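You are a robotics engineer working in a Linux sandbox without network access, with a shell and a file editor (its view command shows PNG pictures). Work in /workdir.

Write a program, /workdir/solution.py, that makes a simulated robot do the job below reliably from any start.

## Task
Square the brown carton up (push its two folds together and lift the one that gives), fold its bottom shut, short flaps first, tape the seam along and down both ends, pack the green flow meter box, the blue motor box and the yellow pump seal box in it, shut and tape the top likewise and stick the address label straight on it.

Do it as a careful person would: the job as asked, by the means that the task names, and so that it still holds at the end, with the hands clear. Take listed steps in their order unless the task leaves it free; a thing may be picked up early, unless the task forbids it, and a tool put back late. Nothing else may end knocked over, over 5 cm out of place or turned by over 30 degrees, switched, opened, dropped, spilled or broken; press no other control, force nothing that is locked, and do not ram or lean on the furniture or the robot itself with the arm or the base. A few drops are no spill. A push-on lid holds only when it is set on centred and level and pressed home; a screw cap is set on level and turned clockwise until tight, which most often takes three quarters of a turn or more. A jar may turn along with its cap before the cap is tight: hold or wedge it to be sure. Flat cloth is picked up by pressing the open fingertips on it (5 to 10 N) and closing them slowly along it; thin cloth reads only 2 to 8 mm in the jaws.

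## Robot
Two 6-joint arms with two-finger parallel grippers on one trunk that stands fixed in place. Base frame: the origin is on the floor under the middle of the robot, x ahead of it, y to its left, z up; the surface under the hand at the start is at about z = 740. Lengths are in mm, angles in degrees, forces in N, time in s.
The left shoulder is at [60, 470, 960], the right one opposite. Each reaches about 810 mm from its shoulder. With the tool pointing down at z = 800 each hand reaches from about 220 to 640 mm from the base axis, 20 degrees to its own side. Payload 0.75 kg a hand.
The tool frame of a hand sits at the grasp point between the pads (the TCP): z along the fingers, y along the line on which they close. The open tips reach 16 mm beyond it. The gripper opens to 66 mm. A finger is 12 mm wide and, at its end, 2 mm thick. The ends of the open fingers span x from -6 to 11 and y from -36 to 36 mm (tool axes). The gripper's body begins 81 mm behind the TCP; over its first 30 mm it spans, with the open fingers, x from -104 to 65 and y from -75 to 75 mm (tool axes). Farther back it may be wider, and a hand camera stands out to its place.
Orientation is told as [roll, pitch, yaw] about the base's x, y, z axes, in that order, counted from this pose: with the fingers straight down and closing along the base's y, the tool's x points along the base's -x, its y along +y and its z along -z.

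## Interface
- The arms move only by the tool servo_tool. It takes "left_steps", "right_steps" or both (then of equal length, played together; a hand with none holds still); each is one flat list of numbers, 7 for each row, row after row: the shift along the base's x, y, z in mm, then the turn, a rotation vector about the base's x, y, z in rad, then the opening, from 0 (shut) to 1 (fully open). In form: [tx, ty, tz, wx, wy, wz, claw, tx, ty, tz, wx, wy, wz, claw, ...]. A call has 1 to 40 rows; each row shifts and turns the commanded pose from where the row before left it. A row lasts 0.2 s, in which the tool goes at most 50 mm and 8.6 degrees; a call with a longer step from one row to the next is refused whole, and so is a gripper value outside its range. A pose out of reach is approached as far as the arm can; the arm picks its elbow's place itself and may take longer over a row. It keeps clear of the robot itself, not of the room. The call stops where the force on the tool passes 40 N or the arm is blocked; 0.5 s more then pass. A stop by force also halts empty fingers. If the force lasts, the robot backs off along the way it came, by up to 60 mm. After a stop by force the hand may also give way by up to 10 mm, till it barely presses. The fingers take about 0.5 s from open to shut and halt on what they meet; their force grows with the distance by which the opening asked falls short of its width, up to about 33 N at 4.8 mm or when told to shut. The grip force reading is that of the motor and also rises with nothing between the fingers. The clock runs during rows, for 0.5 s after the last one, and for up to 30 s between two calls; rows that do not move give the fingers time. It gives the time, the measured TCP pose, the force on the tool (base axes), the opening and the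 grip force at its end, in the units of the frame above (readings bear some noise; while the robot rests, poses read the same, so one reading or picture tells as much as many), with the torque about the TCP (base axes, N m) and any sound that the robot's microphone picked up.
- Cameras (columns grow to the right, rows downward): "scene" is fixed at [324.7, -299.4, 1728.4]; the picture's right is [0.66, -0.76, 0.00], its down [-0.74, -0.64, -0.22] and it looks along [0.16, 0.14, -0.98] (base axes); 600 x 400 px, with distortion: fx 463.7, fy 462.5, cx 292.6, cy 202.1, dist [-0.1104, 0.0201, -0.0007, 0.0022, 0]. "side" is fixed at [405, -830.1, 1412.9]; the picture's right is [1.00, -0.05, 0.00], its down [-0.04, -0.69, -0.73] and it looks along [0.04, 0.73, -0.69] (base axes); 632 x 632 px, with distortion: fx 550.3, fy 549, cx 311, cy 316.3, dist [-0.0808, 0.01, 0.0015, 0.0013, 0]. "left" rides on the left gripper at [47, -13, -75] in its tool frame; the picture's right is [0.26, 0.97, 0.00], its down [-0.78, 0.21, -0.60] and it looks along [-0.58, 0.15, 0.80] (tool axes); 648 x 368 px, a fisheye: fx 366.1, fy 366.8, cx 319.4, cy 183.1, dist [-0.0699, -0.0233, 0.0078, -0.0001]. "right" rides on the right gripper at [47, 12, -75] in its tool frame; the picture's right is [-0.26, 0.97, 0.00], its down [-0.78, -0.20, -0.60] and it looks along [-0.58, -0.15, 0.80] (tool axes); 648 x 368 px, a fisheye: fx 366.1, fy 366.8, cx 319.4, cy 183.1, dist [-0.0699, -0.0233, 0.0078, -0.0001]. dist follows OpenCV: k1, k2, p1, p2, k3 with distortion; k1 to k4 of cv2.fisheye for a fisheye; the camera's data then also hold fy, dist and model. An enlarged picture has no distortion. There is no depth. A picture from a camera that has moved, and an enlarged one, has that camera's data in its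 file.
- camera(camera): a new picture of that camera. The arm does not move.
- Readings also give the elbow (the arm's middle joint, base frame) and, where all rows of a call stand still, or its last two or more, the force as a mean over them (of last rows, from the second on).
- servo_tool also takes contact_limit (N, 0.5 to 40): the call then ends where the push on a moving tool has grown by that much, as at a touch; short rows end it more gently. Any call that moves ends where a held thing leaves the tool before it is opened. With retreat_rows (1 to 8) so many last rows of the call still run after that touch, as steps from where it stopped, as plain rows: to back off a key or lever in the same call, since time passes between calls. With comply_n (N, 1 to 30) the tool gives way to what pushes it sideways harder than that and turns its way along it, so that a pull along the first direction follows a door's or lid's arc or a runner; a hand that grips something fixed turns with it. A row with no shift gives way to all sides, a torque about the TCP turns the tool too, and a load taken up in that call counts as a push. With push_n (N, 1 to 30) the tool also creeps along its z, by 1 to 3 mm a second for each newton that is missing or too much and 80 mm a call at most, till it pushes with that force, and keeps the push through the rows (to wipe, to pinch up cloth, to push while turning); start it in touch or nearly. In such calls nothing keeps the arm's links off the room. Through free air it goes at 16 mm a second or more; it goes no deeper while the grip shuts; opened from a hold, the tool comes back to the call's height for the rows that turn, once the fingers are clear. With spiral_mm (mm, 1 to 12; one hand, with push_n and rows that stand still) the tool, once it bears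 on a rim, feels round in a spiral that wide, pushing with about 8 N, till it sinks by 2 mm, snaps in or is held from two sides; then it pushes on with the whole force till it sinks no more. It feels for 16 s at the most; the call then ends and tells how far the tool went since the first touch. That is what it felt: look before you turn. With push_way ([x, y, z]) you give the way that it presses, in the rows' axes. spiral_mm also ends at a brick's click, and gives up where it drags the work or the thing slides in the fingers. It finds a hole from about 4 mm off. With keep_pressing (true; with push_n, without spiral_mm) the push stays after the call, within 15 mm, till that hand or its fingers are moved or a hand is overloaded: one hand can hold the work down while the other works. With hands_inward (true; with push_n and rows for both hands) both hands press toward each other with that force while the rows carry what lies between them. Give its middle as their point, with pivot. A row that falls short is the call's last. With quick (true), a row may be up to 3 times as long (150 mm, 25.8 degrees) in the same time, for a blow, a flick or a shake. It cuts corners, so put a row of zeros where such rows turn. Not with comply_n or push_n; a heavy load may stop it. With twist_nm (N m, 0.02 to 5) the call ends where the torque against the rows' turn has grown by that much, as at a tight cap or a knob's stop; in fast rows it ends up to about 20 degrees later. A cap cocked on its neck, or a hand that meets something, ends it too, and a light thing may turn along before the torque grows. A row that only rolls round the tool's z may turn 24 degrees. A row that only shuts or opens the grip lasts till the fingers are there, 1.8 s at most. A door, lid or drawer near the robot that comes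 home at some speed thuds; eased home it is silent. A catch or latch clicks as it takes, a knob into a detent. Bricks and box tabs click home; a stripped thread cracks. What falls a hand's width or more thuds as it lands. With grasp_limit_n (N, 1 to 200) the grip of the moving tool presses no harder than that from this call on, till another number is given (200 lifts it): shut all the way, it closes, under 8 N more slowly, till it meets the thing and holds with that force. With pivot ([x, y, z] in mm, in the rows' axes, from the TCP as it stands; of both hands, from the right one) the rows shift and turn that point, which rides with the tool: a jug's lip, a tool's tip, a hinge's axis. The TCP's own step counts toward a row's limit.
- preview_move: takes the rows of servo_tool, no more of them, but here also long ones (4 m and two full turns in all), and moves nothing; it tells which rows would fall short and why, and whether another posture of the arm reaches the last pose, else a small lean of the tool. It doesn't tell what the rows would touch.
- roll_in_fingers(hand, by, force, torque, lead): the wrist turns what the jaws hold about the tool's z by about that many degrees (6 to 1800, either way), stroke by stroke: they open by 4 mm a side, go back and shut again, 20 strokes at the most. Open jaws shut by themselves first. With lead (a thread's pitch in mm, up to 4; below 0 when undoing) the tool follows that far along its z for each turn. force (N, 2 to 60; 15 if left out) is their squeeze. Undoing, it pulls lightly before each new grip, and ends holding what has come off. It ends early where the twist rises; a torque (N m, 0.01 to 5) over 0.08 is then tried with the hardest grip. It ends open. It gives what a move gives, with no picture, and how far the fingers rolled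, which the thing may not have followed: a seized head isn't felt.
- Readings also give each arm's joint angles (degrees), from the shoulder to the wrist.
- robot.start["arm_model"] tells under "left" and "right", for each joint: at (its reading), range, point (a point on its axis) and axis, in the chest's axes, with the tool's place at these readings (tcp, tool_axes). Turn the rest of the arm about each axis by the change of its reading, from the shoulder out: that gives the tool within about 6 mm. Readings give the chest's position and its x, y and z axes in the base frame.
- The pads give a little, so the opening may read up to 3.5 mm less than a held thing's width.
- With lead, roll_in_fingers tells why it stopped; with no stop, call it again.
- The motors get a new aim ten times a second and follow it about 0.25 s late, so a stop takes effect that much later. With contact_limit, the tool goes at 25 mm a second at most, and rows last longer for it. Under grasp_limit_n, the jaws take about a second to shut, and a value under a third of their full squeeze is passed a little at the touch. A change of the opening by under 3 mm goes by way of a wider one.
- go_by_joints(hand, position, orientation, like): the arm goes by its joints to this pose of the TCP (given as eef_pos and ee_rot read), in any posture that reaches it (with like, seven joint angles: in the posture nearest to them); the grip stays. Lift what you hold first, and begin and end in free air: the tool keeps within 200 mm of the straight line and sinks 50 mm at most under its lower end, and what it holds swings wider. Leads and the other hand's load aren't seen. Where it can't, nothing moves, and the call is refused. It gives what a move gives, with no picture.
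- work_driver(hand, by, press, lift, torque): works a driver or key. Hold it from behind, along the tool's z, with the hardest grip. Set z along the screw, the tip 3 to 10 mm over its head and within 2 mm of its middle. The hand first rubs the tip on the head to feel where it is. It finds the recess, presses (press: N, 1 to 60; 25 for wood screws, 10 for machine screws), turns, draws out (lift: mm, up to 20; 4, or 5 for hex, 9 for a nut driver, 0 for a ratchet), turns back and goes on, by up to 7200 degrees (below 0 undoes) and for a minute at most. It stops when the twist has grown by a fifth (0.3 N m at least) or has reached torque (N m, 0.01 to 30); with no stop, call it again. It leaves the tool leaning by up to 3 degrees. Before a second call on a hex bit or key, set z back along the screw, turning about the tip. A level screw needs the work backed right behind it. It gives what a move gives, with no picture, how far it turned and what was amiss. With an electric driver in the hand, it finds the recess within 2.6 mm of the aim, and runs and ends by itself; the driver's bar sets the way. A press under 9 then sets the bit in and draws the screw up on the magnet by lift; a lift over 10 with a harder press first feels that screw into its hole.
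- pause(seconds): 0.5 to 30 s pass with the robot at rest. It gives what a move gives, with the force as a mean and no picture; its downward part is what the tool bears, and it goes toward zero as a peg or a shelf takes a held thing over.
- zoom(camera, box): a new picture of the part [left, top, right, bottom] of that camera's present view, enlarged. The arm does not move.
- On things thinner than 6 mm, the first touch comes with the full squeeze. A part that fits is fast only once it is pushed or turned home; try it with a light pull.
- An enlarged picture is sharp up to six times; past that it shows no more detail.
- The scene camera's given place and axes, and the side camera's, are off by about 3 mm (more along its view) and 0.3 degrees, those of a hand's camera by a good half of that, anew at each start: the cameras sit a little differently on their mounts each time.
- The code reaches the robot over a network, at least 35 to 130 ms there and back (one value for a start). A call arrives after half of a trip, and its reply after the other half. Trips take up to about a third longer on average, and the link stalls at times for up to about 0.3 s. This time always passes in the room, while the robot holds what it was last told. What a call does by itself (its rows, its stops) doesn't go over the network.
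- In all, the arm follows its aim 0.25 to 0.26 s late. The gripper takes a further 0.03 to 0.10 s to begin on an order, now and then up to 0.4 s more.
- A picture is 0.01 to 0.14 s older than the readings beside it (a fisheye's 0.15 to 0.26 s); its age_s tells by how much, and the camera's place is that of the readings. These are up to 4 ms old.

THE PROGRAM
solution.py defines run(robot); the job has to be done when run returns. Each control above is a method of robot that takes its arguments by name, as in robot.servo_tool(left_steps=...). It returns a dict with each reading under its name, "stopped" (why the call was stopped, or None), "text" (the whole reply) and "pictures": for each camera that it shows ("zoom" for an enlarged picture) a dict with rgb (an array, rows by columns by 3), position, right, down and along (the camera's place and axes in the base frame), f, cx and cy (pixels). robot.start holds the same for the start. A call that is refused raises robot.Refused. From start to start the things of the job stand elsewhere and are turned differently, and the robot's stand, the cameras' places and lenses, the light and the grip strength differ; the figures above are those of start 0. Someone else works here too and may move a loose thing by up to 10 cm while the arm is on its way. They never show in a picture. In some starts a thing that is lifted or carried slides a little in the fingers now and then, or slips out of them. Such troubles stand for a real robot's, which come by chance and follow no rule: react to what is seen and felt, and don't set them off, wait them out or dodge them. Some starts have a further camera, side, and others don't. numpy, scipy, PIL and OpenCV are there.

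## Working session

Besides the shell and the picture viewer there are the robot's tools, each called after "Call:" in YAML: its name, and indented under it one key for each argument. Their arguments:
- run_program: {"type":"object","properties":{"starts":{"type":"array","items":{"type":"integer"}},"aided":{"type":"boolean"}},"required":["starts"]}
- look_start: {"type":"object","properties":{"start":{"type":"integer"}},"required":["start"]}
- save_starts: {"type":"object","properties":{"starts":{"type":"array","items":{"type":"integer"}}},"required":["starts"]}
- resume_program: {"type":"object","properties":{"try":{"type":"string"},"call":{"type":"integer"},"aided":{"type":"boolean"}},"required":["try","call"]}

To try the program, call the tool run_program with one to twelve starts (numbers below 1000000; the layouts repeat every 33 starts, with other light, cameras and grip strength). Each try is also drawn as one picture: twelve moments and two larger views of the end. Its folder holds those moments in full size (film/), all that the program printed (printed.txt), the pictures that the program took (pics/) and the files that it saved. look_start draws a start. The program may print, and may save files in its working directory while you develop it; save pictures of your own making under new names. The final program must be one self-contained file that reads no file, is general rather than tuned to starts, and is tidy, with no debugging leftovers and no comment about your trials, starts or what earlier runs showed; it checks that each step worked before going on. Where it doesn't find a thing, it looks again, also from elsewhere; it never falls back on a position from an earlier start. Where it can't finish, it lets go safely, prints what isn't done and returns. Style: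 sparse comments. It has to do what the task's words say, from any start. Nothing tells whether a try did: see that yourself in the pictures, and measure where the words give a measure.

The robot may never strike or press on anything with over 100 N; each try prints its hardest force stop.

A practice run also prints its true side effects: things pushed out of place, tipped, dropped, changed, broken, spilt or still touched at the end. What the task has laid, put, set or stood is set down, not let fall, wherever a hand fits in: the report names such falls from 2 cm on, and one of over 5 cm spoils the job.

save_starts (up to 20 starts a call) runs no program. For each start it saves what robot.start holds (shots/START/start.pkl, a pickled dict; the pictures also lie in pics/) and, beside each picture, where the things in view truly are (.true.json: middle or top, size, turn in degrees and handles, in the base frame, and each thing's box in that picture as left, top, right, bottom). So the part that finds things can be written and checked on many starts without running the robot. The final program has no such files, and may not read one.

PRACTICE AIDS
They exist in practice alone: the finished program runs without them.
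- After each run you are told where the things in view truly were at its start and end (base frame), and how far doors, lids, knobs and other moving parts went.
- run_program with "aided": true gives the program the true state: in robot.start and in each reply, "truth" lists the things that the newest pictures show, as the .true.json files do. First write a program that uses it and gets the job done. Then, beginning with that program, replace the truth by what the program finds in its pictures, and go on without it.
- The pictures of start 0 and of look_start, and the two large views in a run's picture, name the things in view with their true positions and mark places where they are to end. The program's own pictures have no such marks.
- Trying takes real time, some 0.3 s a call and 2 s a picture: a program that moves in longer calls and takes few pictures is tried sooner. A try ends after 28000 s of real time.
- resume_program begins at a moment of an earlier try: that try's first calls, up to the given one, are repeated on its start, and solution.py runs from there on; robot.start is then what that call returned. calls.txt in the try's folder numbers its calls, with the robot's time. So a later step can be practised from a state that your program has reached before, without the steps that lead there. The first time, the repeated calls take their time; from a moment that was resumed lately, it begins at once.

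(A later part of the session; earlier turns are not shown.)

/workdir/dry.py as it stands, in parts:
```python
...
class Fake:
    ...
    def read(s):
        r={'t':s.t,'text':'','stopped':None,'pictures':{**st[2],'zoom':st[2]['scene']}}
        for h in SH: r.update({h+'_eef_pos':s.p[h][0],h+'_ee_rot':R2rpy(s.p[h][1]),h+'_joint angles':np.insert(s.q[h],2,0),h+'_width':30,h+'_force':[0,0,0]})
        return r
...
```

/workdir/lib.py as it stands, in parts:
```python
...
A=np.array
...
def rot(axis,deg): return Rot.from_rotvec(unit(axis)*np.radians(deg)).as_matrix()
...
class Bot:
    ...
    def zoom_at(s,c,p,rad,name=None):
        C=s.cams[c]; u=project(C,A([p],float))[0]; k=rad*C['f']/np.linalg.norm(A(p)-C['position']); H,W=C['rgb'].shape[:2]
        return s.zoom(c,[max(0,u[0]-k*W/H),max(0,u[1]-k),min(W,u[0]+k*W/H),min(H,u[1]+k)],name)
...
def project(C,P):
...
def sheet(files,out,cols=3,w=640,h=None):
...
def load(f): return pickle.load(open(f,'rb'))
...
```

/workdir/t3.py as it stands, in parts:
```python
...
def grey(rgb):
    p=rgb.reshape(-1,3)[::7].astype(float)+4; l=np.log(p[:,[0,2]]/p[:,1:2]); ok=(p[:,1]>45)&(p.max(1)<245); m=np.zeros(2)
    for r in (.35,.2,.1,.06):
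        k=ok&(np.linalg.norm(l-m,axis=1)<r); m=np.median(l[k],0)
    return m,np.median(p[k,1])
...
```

```bash
cd /workdir; cat > eng.py <<'E'
from lib import *
import itertools
HUES={'card':(-58,15,.37),'tape':(-59,12,.68),'yellow':(-82,13,.8),'green':(-147,28,.7),'blue':(133,25,.55),'red':(-6,22,.75)}
def grey_of(rgb):
    p=rgb.reshape(-1,3)[::7].astype(float)+8; l=np.log(p[:,[0,2]]/p[:,1:2]); ok=(p[:,1]>50)&(p.max(1)<250); m=np.zeros(2)
    for r in (.2,.12,.08,.05):
        k=ok&(np.linalg.norm(l-m,axis=1)<r); m=np.median(l[k],0)
    return m,np.percentile(p[k,1],60)
class View:
    def __init__(s,C,grey=None):
        s.C=C; s.grey=grey or grey_of(C['rgb']); p=cv2.GaussianBlur(C['rgb'].astype(np.float32),(0,0),.7)+8
        l=np.log(p[...,[0,2]]/p[...,1:2])-s.grey[0]
        s.ang=np.degrees(np.arctan2(l[...,1],l[...,0])); s.mag=np.hypot(l[...,0],l[...,1]); s.lum=(p[...,1]/s.grey[1]).astype(np.float32); s.maps={}
    def map(s,k):
        if k not in s.maps:
            a,tol,m=HUES[k]
            s.maps[k]=(np.clip(s.mag/m,0,1)*np.clip((tol-np.abs((s.ang-a+180)%360-180))/8+.5,0,1)).astype(np.float32)
        return s.maps[k]
def pick(im,uv): 
    uv=uv.astype(np.float32); return cv2.remap(im,uv[...,0],uv[...,1],cv2.INTER_LINEAR,borderValue=np.nan)
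T=np.linspace(0,1,11)[:,None]
def rims(Q): return Q[:,:,None]*(1-T)+np.roll(Q,-1,1)[:,:,None]*T
def cuboid(size,o=(0,0,0)):
    f=A([[-1,-1,1],[1,-1,1],[1,1,1],[-1,1,1.]])
    return A([np.roll(f*[1,1,s],k,1) for k in range(3) for s in(1,-1)])*A(size)/2+o
def edges(V,Q,kind,span):
    "for the model's outline: which rim points, their normals, how far out the picture's outline lies (px), weights, mm per px"
    P=rims(Q); uv=project(V.C,P); H,W=V.lum.shape
    mask=np.zeros((H,W),np.float32)
    for poly in uv.reshape(len(Q),-1,2): cv2.fillPoly(mask,[np.clip(poly*8,-1e5,1e5).astype(np.int32)],1,shift=3)
    t=np.gradient(uv,axis=2); n=np.stack([t[...,1],-t[...,0]],-1); n/=np.linalg.norm(n,axis=-1,keepdims=True)+1e-9
    n*=np.sign(((uv-uv.mean((1,2),keepdims=True))*n).sum(-1))[...,None]
    d=P-V.C['position']; mm=np.linalg.norm(d,axis=-1)/V.C['f']; long=np.linalg.norm(t,axis=-1)*mm
    uv,n,mm,long=uv.reshape(-1,2),n.reshape(-1,2),mm.ravel(),long.ravel()
    inner=np.tile((T[:,0]>0)&(T[:,0]<1),len(Q)*4)
    ends=pick(mask,uv[:,None]+n[:,None]*A([-2.5,2.2])[:,None])
    i=np.flatnonzero(inner&(ends[:,0]>.5)&(ends[:,1]<.3)&((d@V.C['along']).ravel()>15))
    if not len(i): return i,n[i],uv[i],mm[i],mm[i],mm[i]
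    step=np.maximum(.5,span/mm[i]/12); k=np.arange(-16,17)
    at=uv[i,None]+n[i,None]*(k*step[:,None])[...,None]
    f=pick(V.map(kind),at); lum=pick(V.lum,at)
    g=np.nan_to_num(sum(f[:,4-j:29-j]-f[:,4+j:29+j] for j in range(1,5))/4)
    g=np.maximum(g,0); j=np.argmax(g*(1-(k[4:29]/17)**2),1); r=np.arange(len(i)); top=g[r,j]
    near=np.maximum(g-.6*top[:,None],0)*(np.abs(np.arange(25)-j[:,None])<4)+1e-9*(k[4:29]==0)
    off=(near@k[4:29])/near.sum(1)*step
    w=np.clip(top*4-.8,0,1)*np.clip((np.nan_to_num(lum[r,j+8])-.35)/.3,0,1)
    return i,n[i],uv[i]+n[i]*off[:,None],w,mm[i],np.sqrt(long[i]/8)
def fit(views,model,x,sd,spans=(24,16,10,6,4,4)):
    "model(x) -> [(quads,kind)]"
    x0=A(x,float); x=x0.copy(); sd=A(sd,float)
    for span in spans:
        M=model(x); Ms=[model(x+d) for d in np.diag(sd*.02)]; J=[]; E=[]; Wt=[]; L=[]
        for V in views:
            for m,(Q,kind) in enumerate(M):
                i,n,to,w,mm,l=edges(V,Q,kind,span)
                if not len(i): continue
                at=lambda q:((project(V.C,rims(q).reshape(-1,3)[i])-to)*n).sum(1)*mm
                e=at(Q); J.append(A([at(k[m][0])-e for k in Ms]).T/.02); E.append(e); Wt.append(w); L.append(l*l)
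        if not E: return x,0,0
        J,E,Wt,L=map(np.concatenate,(J,E,Wt,L)); z=(x-x0)/sd; dz=np.zeros(len(x)); c=span/3.5
        for _ in range(5):
            e=E+J@dz; w=Wt*L/(1+(e/c)**2)**2/max(c,1.5)**2
            dz=np.linalg.solve(J.T*w@J+np.eye(len(x)),-J.T*w@E-z)
        x=x+dz*sd
    good=(Wt>.3)&(np.abs(e)<2.5)
    return x,(L@good)/L.sum(),L@good*8
def draw(V,M,col=(255,0,255)):
    im=V.C['rgb'][:,:,::-1].copy()
    for Q,k in M:
        for poly in project(V.C,rims(Q)).reshape(len(Q),-1,2): cv2.polylines(im,[np.clip(poly*8,-1e5,1e5).astype(np.int32)],True,col,1,cv2.LINE_AA,3)
    return im
E
cat > t2.py <<'E'
from eng import *
def world(T):
    M=[]
    for t in T:
        R=rot(Z,t.get('yaw',0))
        if t['name'].endswith('box'): M.append((cuboid(t['size'])@R.T+t['centre'],t['name'].split()[0]))
        if t['name']=='brown carton': M.append((cuboid([370,264,9],[80,0,3])@R.T+t['centre'],'card'))
    return M
out={}; ims=[]
for run in ('052_start1','052_start6'):
  D=load(f'runs/{run}/cal.pkl'); T={t['name']:t for d in D for t in d[-1]}; M=world(T.values()); print(run)
  for h,i,(p,R),q,cmd,C,_ in D:
    V=View(load(f'runs/{run}/{h}{i}.pkl'))
    def model(x):
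        Q=Rot.from_rotvec(np.radians(x[3:])).as_matrix(); return [((m-p-x[:3])@Q+p,k) for m,k in M]
    x,f,n=fit([V],model,np.zeros(6),[12,12,12,4,4,4],(40,30,24,16,10,6,4,4))
    print(h[0],i,'%.2f %4d'%(f,n),'base',x.round(1),'tool',(R.T@x[:3]).round(1),(R.T@x[3:]).round(1),'q',q.round(),V.grey[0].round(2),int(V.grey[1]))
    out.setdefault(run,[]).append((h,i,p,R,q,x,f,n)); ims.append(draw(V,model(x)))
pickle.dump(out,open('v/cal.pkl','wb')); sheet(ims[:4]+ims[9:13],'v/s.png',4,400)
E
time ./py t2.py
```

```text
052_start1
l 0 0.64 1097 base [-2.9  4.   6.  -3.8  2.5  3.9] tool [ 2.1 -0.7 -7.5] [ 2.2 -2.1 -5.2] q [57. 36. 70.  3. 50. -4.] [-0.06  0.02] 132
l 1 0.65 1490 base [-1.8 -0.4 10.5 -3.6  3.9  4.3] tool [-0.5 -4.3 -9.8] [ 2.5  1.9 -6.1] q [57. 36. 70.  2. 48. 56.] [-0.06  0.02] 129
l 2 0.68 1006 base [10.2  7.7  8.4 -4.1  4.   3.2] tool [ 9.8  7.9 -8.7] [ 0.6 -4.1 -5.1] q [ 57.  37.  68.   3.  52. -64.] [-0.05  0.02] 144
l 4 0.84 1081 base [17.  -0.6 14.  -2.6  3.6  4.4] tool [-12.5  16.2  -8.3] [-0.1 -2.2 -5.9] q [ 46.  30.  91.  51.  32. -72.] [-0.04  0.02] 168
l 5 0.00    0 base [0. 0. 0. 0. 0. 0.] tool [0. 0. 0.] [0. 0. 0.] q [  35.   36.  103.  110.   61. -141.] [-0.04  0.02] 207
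l 6 0.47 1000 base [-3.4 -1.6  5.6 -4.   1.8  4.7] tool [ 2.2 -3.2 -5.5] [ 4.4 -0.5 -4.7] q [40. 16. 99.  1. 65.  9.] [-0.07  0.02] 136
l 7 0.70 1726 base [-2.2 -1.2  7.2 -3.6  1.4  5. ] tool [-1.6 -2.2 -7.1] [ 0.7 -3.9 -4.9] q [ 40.  17.  98.   1.  67. -61.] [-0.07  0.02] 132
l 8 0.88  483 base [-3.8  5.7  6.2 -4.4  1.1  4.6] tool [ 2.5  2.9 -8.4] [ 1.6 -1.3 -6.1] q [41. 30. 86. -8. 35. 16.] [-0.06  0.02] 138
l 9 0.67 1153 base [-2.6  3.8  6.4 -3.7  2.7  3.9] tool [ 1.7 -0.5 -7.7] [ 2.2 -2.  -5.2] q [57. 37. 70.  3. 50. -5.] [-0.06  0.02] 137
r 0 0.50 1294 base [-5.3  8.5 -1.   0.  -4.7 -2.7] tool [-2.2  9.8  1.1] [ 3.3 -3.4  2.7] q [43. 25. 86.  1. 69. -2.] [-0.09  0.05] 143
r 1 0.73 1640 base [-3.9  7.6  6.  -1.  -4.8 -2.3] tool [-8.4  2.1 -5.9] [4.3 2.1 2.4] q [ 43.  26.  85.   1.  71. -62.] [-0.09  0.05] 133
r 2 0.63 1164 base [ 8.  10.9  4.9  0.7 -1.6 -2.6] tool [-4.9 12.6 -5. ] [-1.1 -1.4  2.6] q [43. 26. 85. -0. 70. 58.] [-0.09  0.05] 122
r 3 0.67  991 base [ 1.3  1.   7.1  1.9 -3.7 -2.2] tool [ 0.7  1.3 -7.1] [-3.8  1.6  2.3] q [ 44.  26.  84.  -1.  71. 129.] [-0.09  0.05] 140
r 4 0.41  645 base [  4.1 -13.5   0.1   2.    1.7  -0.4] tool [  7.2 -10.2  -6.5] [-1.6 -0.9  1.9] q [ 30.   6. 125.  59.  24. -81.] [-0.08  0.05] 156
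r 5 0.74   87 base [-2.7  3.1  2.5  1.2 -0.5  2.1] tool [-3.2  3.2  1.6] [-1.9 -1.2 -1. ] q [  15.   20.  128.  100.   60. -145.] [-0.07  0.04] 189
r 6 0.81 1375 base [-6.4  8.1  4.5  1.6 -2.6 -1.7] tool [-4.8  9.6 -3.4] [ 1.8 -2.7  1.2] q [57. 29. 81.  2. 55. -4.] [-0.09  0.05] 146
r 7 0.52  399 base [ 0.4  5.3  1.6 -2.5 -2.3 -3.5] tool [-1.6  5.2 -1.2] [ 3.4 -1.9  3. ] q [  2.  -2. 124.   3.  47.  -9.] [-0.09  0.05] 154
r 8 0.30  272 base [-6.5 17.1 -9.5 -2.9 -3.9 -1.3] tool [ 0.4 17.9 10.1] [ 4.6 -1.9 -0.3] q [37. 29. 86. -3. 45.  8.] [-0.09  0.05] 154
r 9 0.47 1245 base [-3.6  7.6  0.8 -0.  -4.1 -2.6] tool [-2.7  8.  -0.8] [ 2.8 -2.9  2.6] q [43. 27. 86.  0. 69. -2.] [-0.09  0.05] 133
052_start6
l 0 0.69 1545 base [-5.  -7.3 -0.5  0.3 -3.1  0.2] tool [-3.2 -8.   2.2] [-2.6 -1.2  1. ] q [57. 37. 70.  3. 50. -4.] [0.01 0.  ] 116
l 1 0.77 1886 base [-7.4 -6.4 -2.5  0.1 -3.6  0.1] tool [ 8.  -5.4  3. ] [ 0.  -3.4  1.2] q [57. 37. 70.  2. 49. 56.] [0.01 0.  ] 112
l 2 0.89 1519 base [ -5.  -16.2   8.    1.7  -2.5   1.1] tool [-17.7   5.6  -2.6] [-1.5  2.9  0.1] q [ 57.  38.  67.   3.  52. -64.] [0.02 0.  ] 152
l 4 0.77 1403 base [-9.9 -7.4 -3.7  2.4 -1.4  0.4] tool [ -1.3 -10.8   6.9] [-1.6  2.1  0.9] q [ 46.  30.  91.  52.  32. -73.] [ 0.02 -0.01] 171
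l 5 1.00  259 base [ -7.4  -0.6 -11.9   3.9   1.9  -4.7] tool [11.6 -7.3  2.9] [ 4.9  3.9 -1.2] q [  36.   36.  103.  110.   61. -141.] [ 0.02 -0.01] 169
l 6 0.40  845 base [ 1.7 -1.3 -2.3  0.5 -2.9  0.6] tool [-2.1 -0.3  2.3] [-1.9 -2.3 -0.6] q [40. 16. 99.  1. 65.  9.] [0. 0.] 111
l 7 0.70 1599 base [-0.5 -6.4 -0.3  2.2 -4.1  0.4] tool [-6.4  0.6  0.3] [-3.6  2.9 -0.5] q [ 40.  18.  97.   1.  67. -61.] [0. 0.] 119
l 8 0.46  425 base [ -4.6 -10.9   4.8   0.7  -2.3  -1.1] tool [ -3.7 -11.7  -3.3] [-1.  -1.6  1.8] q [41. 30. 86. -8. 35. 16.] [ 0.02 -0.01] 157
l 9 0.70 1544 base [-4.6 -7.6 -0.4  0.3 -3.   0.2] tool [-3.7 -7.7  2.3] [-2.6 -1.2  1. ] q [57. 36. 70.  3. 49. -5.] [0.01 0.  ] 114
r 0 0.49 1429 base [-4.7  3.   0.6 -0.7  1.  -0.8] tool [ 1.3  5.5 -0.5] [-0.2  1.2  0.8] q [43. 25. 85.  1. 70. -2.] [0.01 0.01] 121
r 1 0.61 1450 base [-7.  -8.4  3.7 -0.2  0.5 -0.2] tool [ 6.4  9.1 -3.3] [-0.5  0.   0.2] q [ 43.  26.  84.   1.  72. -62.] [0.01 0.01] 126
r 2 0.62 1508 base [ 2.1 -5.7  4.7  0.8  1.8  0.2] tool [-3.5 -5.  -4.7] [-0.3  2.  -0.2] q [43. 26. 85. -0. 69. 58.] [0.01 0.02] 124
r 3 0.63  809 base [ 9.3 -4.5  5.8  0.5  2.8 -0. ] tool [-5.5  8.8 -5.7] [ 2.7  0.8 -0.1] q [ 44.  26.  84.  -1.  71. 129.] [0.02 0.02] 123
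r 4 0.57  946 base [-0.9 -0.9 -1.8  1.6  0.6  1.1] tool [2.1 0.3 0.6] [-1.7 -1.1  0. ] q [ 30.   6. 125.  59.  24. -80.] [0.02 0.  ] 192
r 5 0.59  133 base [-0.7 -0.1  3.3  3.8 -1.  -1. ] tool [-3.1  0.8 -1.3] [ 1. -4. -0.] q [  15.   20.  128.   99.   60. -144.] [0.02 0.  ] 188
r 6 0.50  954 base [-6.5 -7.6 -4.3  0.8 -0.9  0.1] tool [10.7  1.8  1.8] [ 0.3 -1.1 -0.3] q [56. 29. 80.  2. 56. -5.] [0.01 0.01] 131
r 7 0.30  271 base [-1.2  8.   0.2 -0.5  1.6 -1.5] tool [-0.2  8.1 -0.1] [0.5 1.7 1.4] q [  2.  -1. 124.   3.  47. -10.] [0.01 0.01] 112
r 8 0.54  617 base [-5.9 -2.5 -7.   1.7 -1.8  0.5] tool [8.4 0.7 4.5] [-0.7 -2.3 -0.3] q [36. 30. 85. -2. 46.  8.] [0.01 0.01] 126
r 9 0.49 1439 base [-4.8  3.   0.1 -0.7  1.  -0.8] tool [ 1.3  5.5 -0. ] [-0.2  1.2  0.8] q [43. 27. 85.  1. 69. -2.] [0.01 0.01] 127
real	0m2.440s
user	0m2.404s
sys	0m0.136s
```

View /workdir/v/s.png

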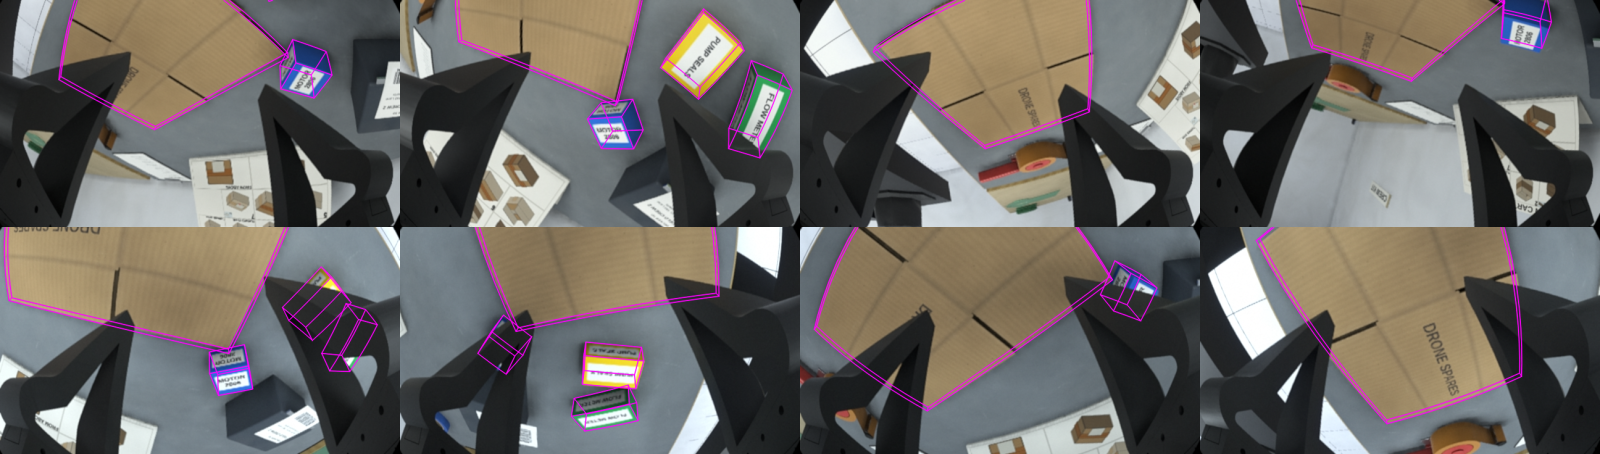

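```bash
cd /workdir; python3 - <<'E'
s=open('eng.py').read()
s=s.replace("""        M=model(x); Ms=[model(x+d) for d in np.diag(sd*.02)]; J=[]; E=[]; Wt=[]; L=[]
        for V in views:
""","""        J=[]; E=[]; Wt=[]; L=[]
        for V in views:
            M=model(x,V); Ms=[model(x+d,V) for d in np.diag(sd*.02)]
""").replace("    return x,(L@good)/L.sum(),L@good*8","    fit.rms=np.sqrt(np.average(np.minimum(e*e,16),weights=Wt*L))\n    return x,(L@good)/L.sum(),L@good*8")
open('eng.py','w').write(s)
E
cat > t2.py <<'E'
from eng import *
RV=lambda d:Rot.from_rotvec(np.radians(d)).as_matrix()
def world(T,k):
    M=[]
    for t in T:
        R=rot(Z,t.get('yaw',0))
        if t['name'].endswith('box'): M.append((cuboid(t['size'])@R.T+t['centre'],t['name'].split()[0]))
        if t['name']=='brown carton':
            Q=cuboid([370+k[0],264+k[1],9],[80+k[2],0,2.5]); Q[...,2]+=np.where(Q[...,2]>2,np.where(Q[...,0]<0,-2+k[3],3.5),np.where(Q[...,0]<0,0,5.5))
            M.append((Q@R.T+t['centre'],'card'))
    return M
for run in ('052_start1','052_start6'):
  D=load(f'runs/{run}/cal.pkl'); T=list({t['name']:t for d in D for t in d[-1]}.values())
  for hand in SH:
    Vs=[]
    for h,i,(p,R),q,cmd,C,_ in D:
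        if h==hand: V=View(load(f'runs/{run}/{h}{i}.pkl')); V.p,V.R,V.q=p,R,q; Vs.append(V)
    def base(x,V): return V.p+x[:3],RV(x[3:6])@V.R
    def joints(x,V):
        p0,Ra=fk(hand,V.q)[:2]; p1,Rb=fk(hand,V.q+x[:6])[:2]; return V.p+p1-p0,Rb@Ra.T@V.R
    def both(x,V):
        p,R=joints(x,V); return p+x[6:9],RV(x[9:12])@R
    def fore(x,V):
        s=1 if hand=='right' else -1; B=rot(Z,s*V.q[0]); return V.p+B@x[:3],B@RV(x[3:6])@B.T@V.R
    for name,f,sd in (('base',base,[10]*3+[4]*3),('waist',fore,[10]*3+[4]*3),('joints',joints,[2,3,3,4,4,4]),('both',both,[2,3,3,4,4,4,5,5,5,2,2,2])):
        def model(x,V):
            p,R=f(x,V); m=x[-10:-4]; p=p+R@m[:3]; R=R@RV(m[3:])
            return [((Q-p)@R@V.R.T+V.p,k) for Q,k in world(T,x[-4:])]
        sd=sd+[1.5]*3+[.3]*3+[3]*4
        x,fr,n=fit(Vs,model,np.zeros(len(sd)),sd,(40,30,24,16,10,6,5,4))
        print(run[4:],hand,name,'%.2f %d rms %.2f'%(fr,n,fit.rms),x[:-10].round(1),x[-10:-4].round(1),x[-4:].round(1))
E
time ./py t2.py
```

```text
start1 left base 0.57 7851 rms 1.93 [ 1.9 -0.2  4.4 -4.4  3.   4.1] [ 2.7 -0.  -4.2 -0.1  0.1 -0.4] [-2.3 -3.7  3.2  0.3]
start1 left waist 0.66 10641 rms 1.54 [-1.  -2.7  7.8 -3.7 -1.7  3.5] [ 1.7 -0.9 -1.3 -0.3  0.4 -1.2] [-12.6   1.5  -2.9  -7.2]
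start1 left joints 0.75 12525 rms 1.16 [-1.2 -1.   0.4  4.3 -0.6  2. ] [ 4.2 -0.1 -1.  -0.2 -0.1 -0. ] [-11.4   2.   -2.1  -7.2]
start1 left both 0.76 12519 rms 1.10 [-1.3 -0.6 -0.3  4.1 -0.6  1.9 -3.   2.3 -1.  -0.1  0.3  0.1] [ 3.6 -0.4 -1.3 -0.2  0.1 -0. ] [-9.4  2.2 -1.  -7.4]
start1 right base 0.51 9054 rms 1.58 [-0.3  7.2  1.3  0.1 -3.9 -1.7] [ 2.3  0.8 -0.3 -0.   0.1  0.5] [-3.8  3.1 -1.6 -7.7]
start1 right waist 0.52 9584 rms 1.64 [ 4.9  5.3  0.  -2.7 -2.8 -2.2] [ 2.8  0.9 -2.3 -0.   0.  -0. ] [-1.3  4.1 -0.1 -7.9]
start1 right joints 0.65 12537 rms 1.31 [ 1.8 -0.8  1.2 -2.8 -3.1  5. ] [ 1.7  0.9 -1.1  0.1  0.1  0. ] [-2.7  3.2 -1.5 -7.6]
start1 right both 0.66 12436 rms 1.17 [ 1.2 -0.4  0.  -3.3 -3.1  4.9 -7.8  0.2 -2.9 -0.2  1.   0.3] [ 2.5  1.5 -1.2  0.2 -0.1  0. ] [-2.2  3.4 -0.9 -7.7]
start6 left base 0.50 7875 rms 1.63 [ -3.6 -15.   -2.2   1.   -2.9   0.2] [ 0.1  1.2 -5.9  0.1  0.2 -1.1] [-6.4 -2.4 -4.1 -1.4]
start6 left waist 0.51 7906 rms 1.79 [  5.9 -12.   -3.7   3.8  -1.4  -0.1] [-1.6  0.8 -1.5 -0.   0.3 -1.2] [-14.5  -2.6  -5.6  -1.3]
start6 left joints 0.68 11163 rms 1.19 [ 1.8 -0.4  0.6 -3.7 -1.7  3.6] [-0.6 -0.7 -0.  -0.3  0.2 -0. ] [-0.9  2.4  1.7 -3.5]
start6 left both 0.68 10924 rms 1.14 [ 1.3  0.2  0.2 -3.5 -1.6  3.9 -5.7 -3.7  2.2  0.4 -0.8 -0.6] [-0.8  0.3  0.6 -0.2  0.1 -0. ] [-7.1 -0.2 -1.6 -2.3]
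start6 right base 0.53 9686 rms 1.29 [ 0.2 -5.5  0.2 -0.   1.3 -0.3] [ 0.6  3.9  0.4  0.2 -0.1 -0.5] [-3.6 -1.1 -2.4 -2.7]
start6 right waist 0.53 9804 rms 1.34 [-3.8 -4.5 -1.6  0.9  0.9 -0.1] [ 0.5  4.1 -0.5  0.3 -0.2 -0.4] [-5.4 -1.8 -2.5 -2.4]
start6 right joints 0.59 10997 rms 1.15 [-0.6  0.3 -0.6  0.6  1.6 -0.8] [ 1.1  4.1 -1.2  0.  -0.2 -0. ] [ 0.7  1.2 -1.7 -3.2]
start6 right both 0.60 10965 rms 1.06 [-0.8  0.  -0.3  0.9  1.6 -0.3  1.3  0.2 -1.9  0.1 -0.1  1. ] [ 0.8  3.9 -1.5  0.1 -0.1 -0. ] [-4.  -0.4 -0.9 -2.9]
real	0m20.330s
user	0m22.108s
sys	0m0.103s
```

```bash
cd /workdir; ls
```

```text
__pycache__
dry.py
eng.py
ex.py
exp_gun.py
exp_long.py
exp_overbend.py
exp_pop.py
fitk.py
lib.py
log.pkl
pics
py
runs
sh.py
shots
solution.py
st
start0
stats.py
t1.py
t2.py
t3.py
t4.py
tab.py
v
```

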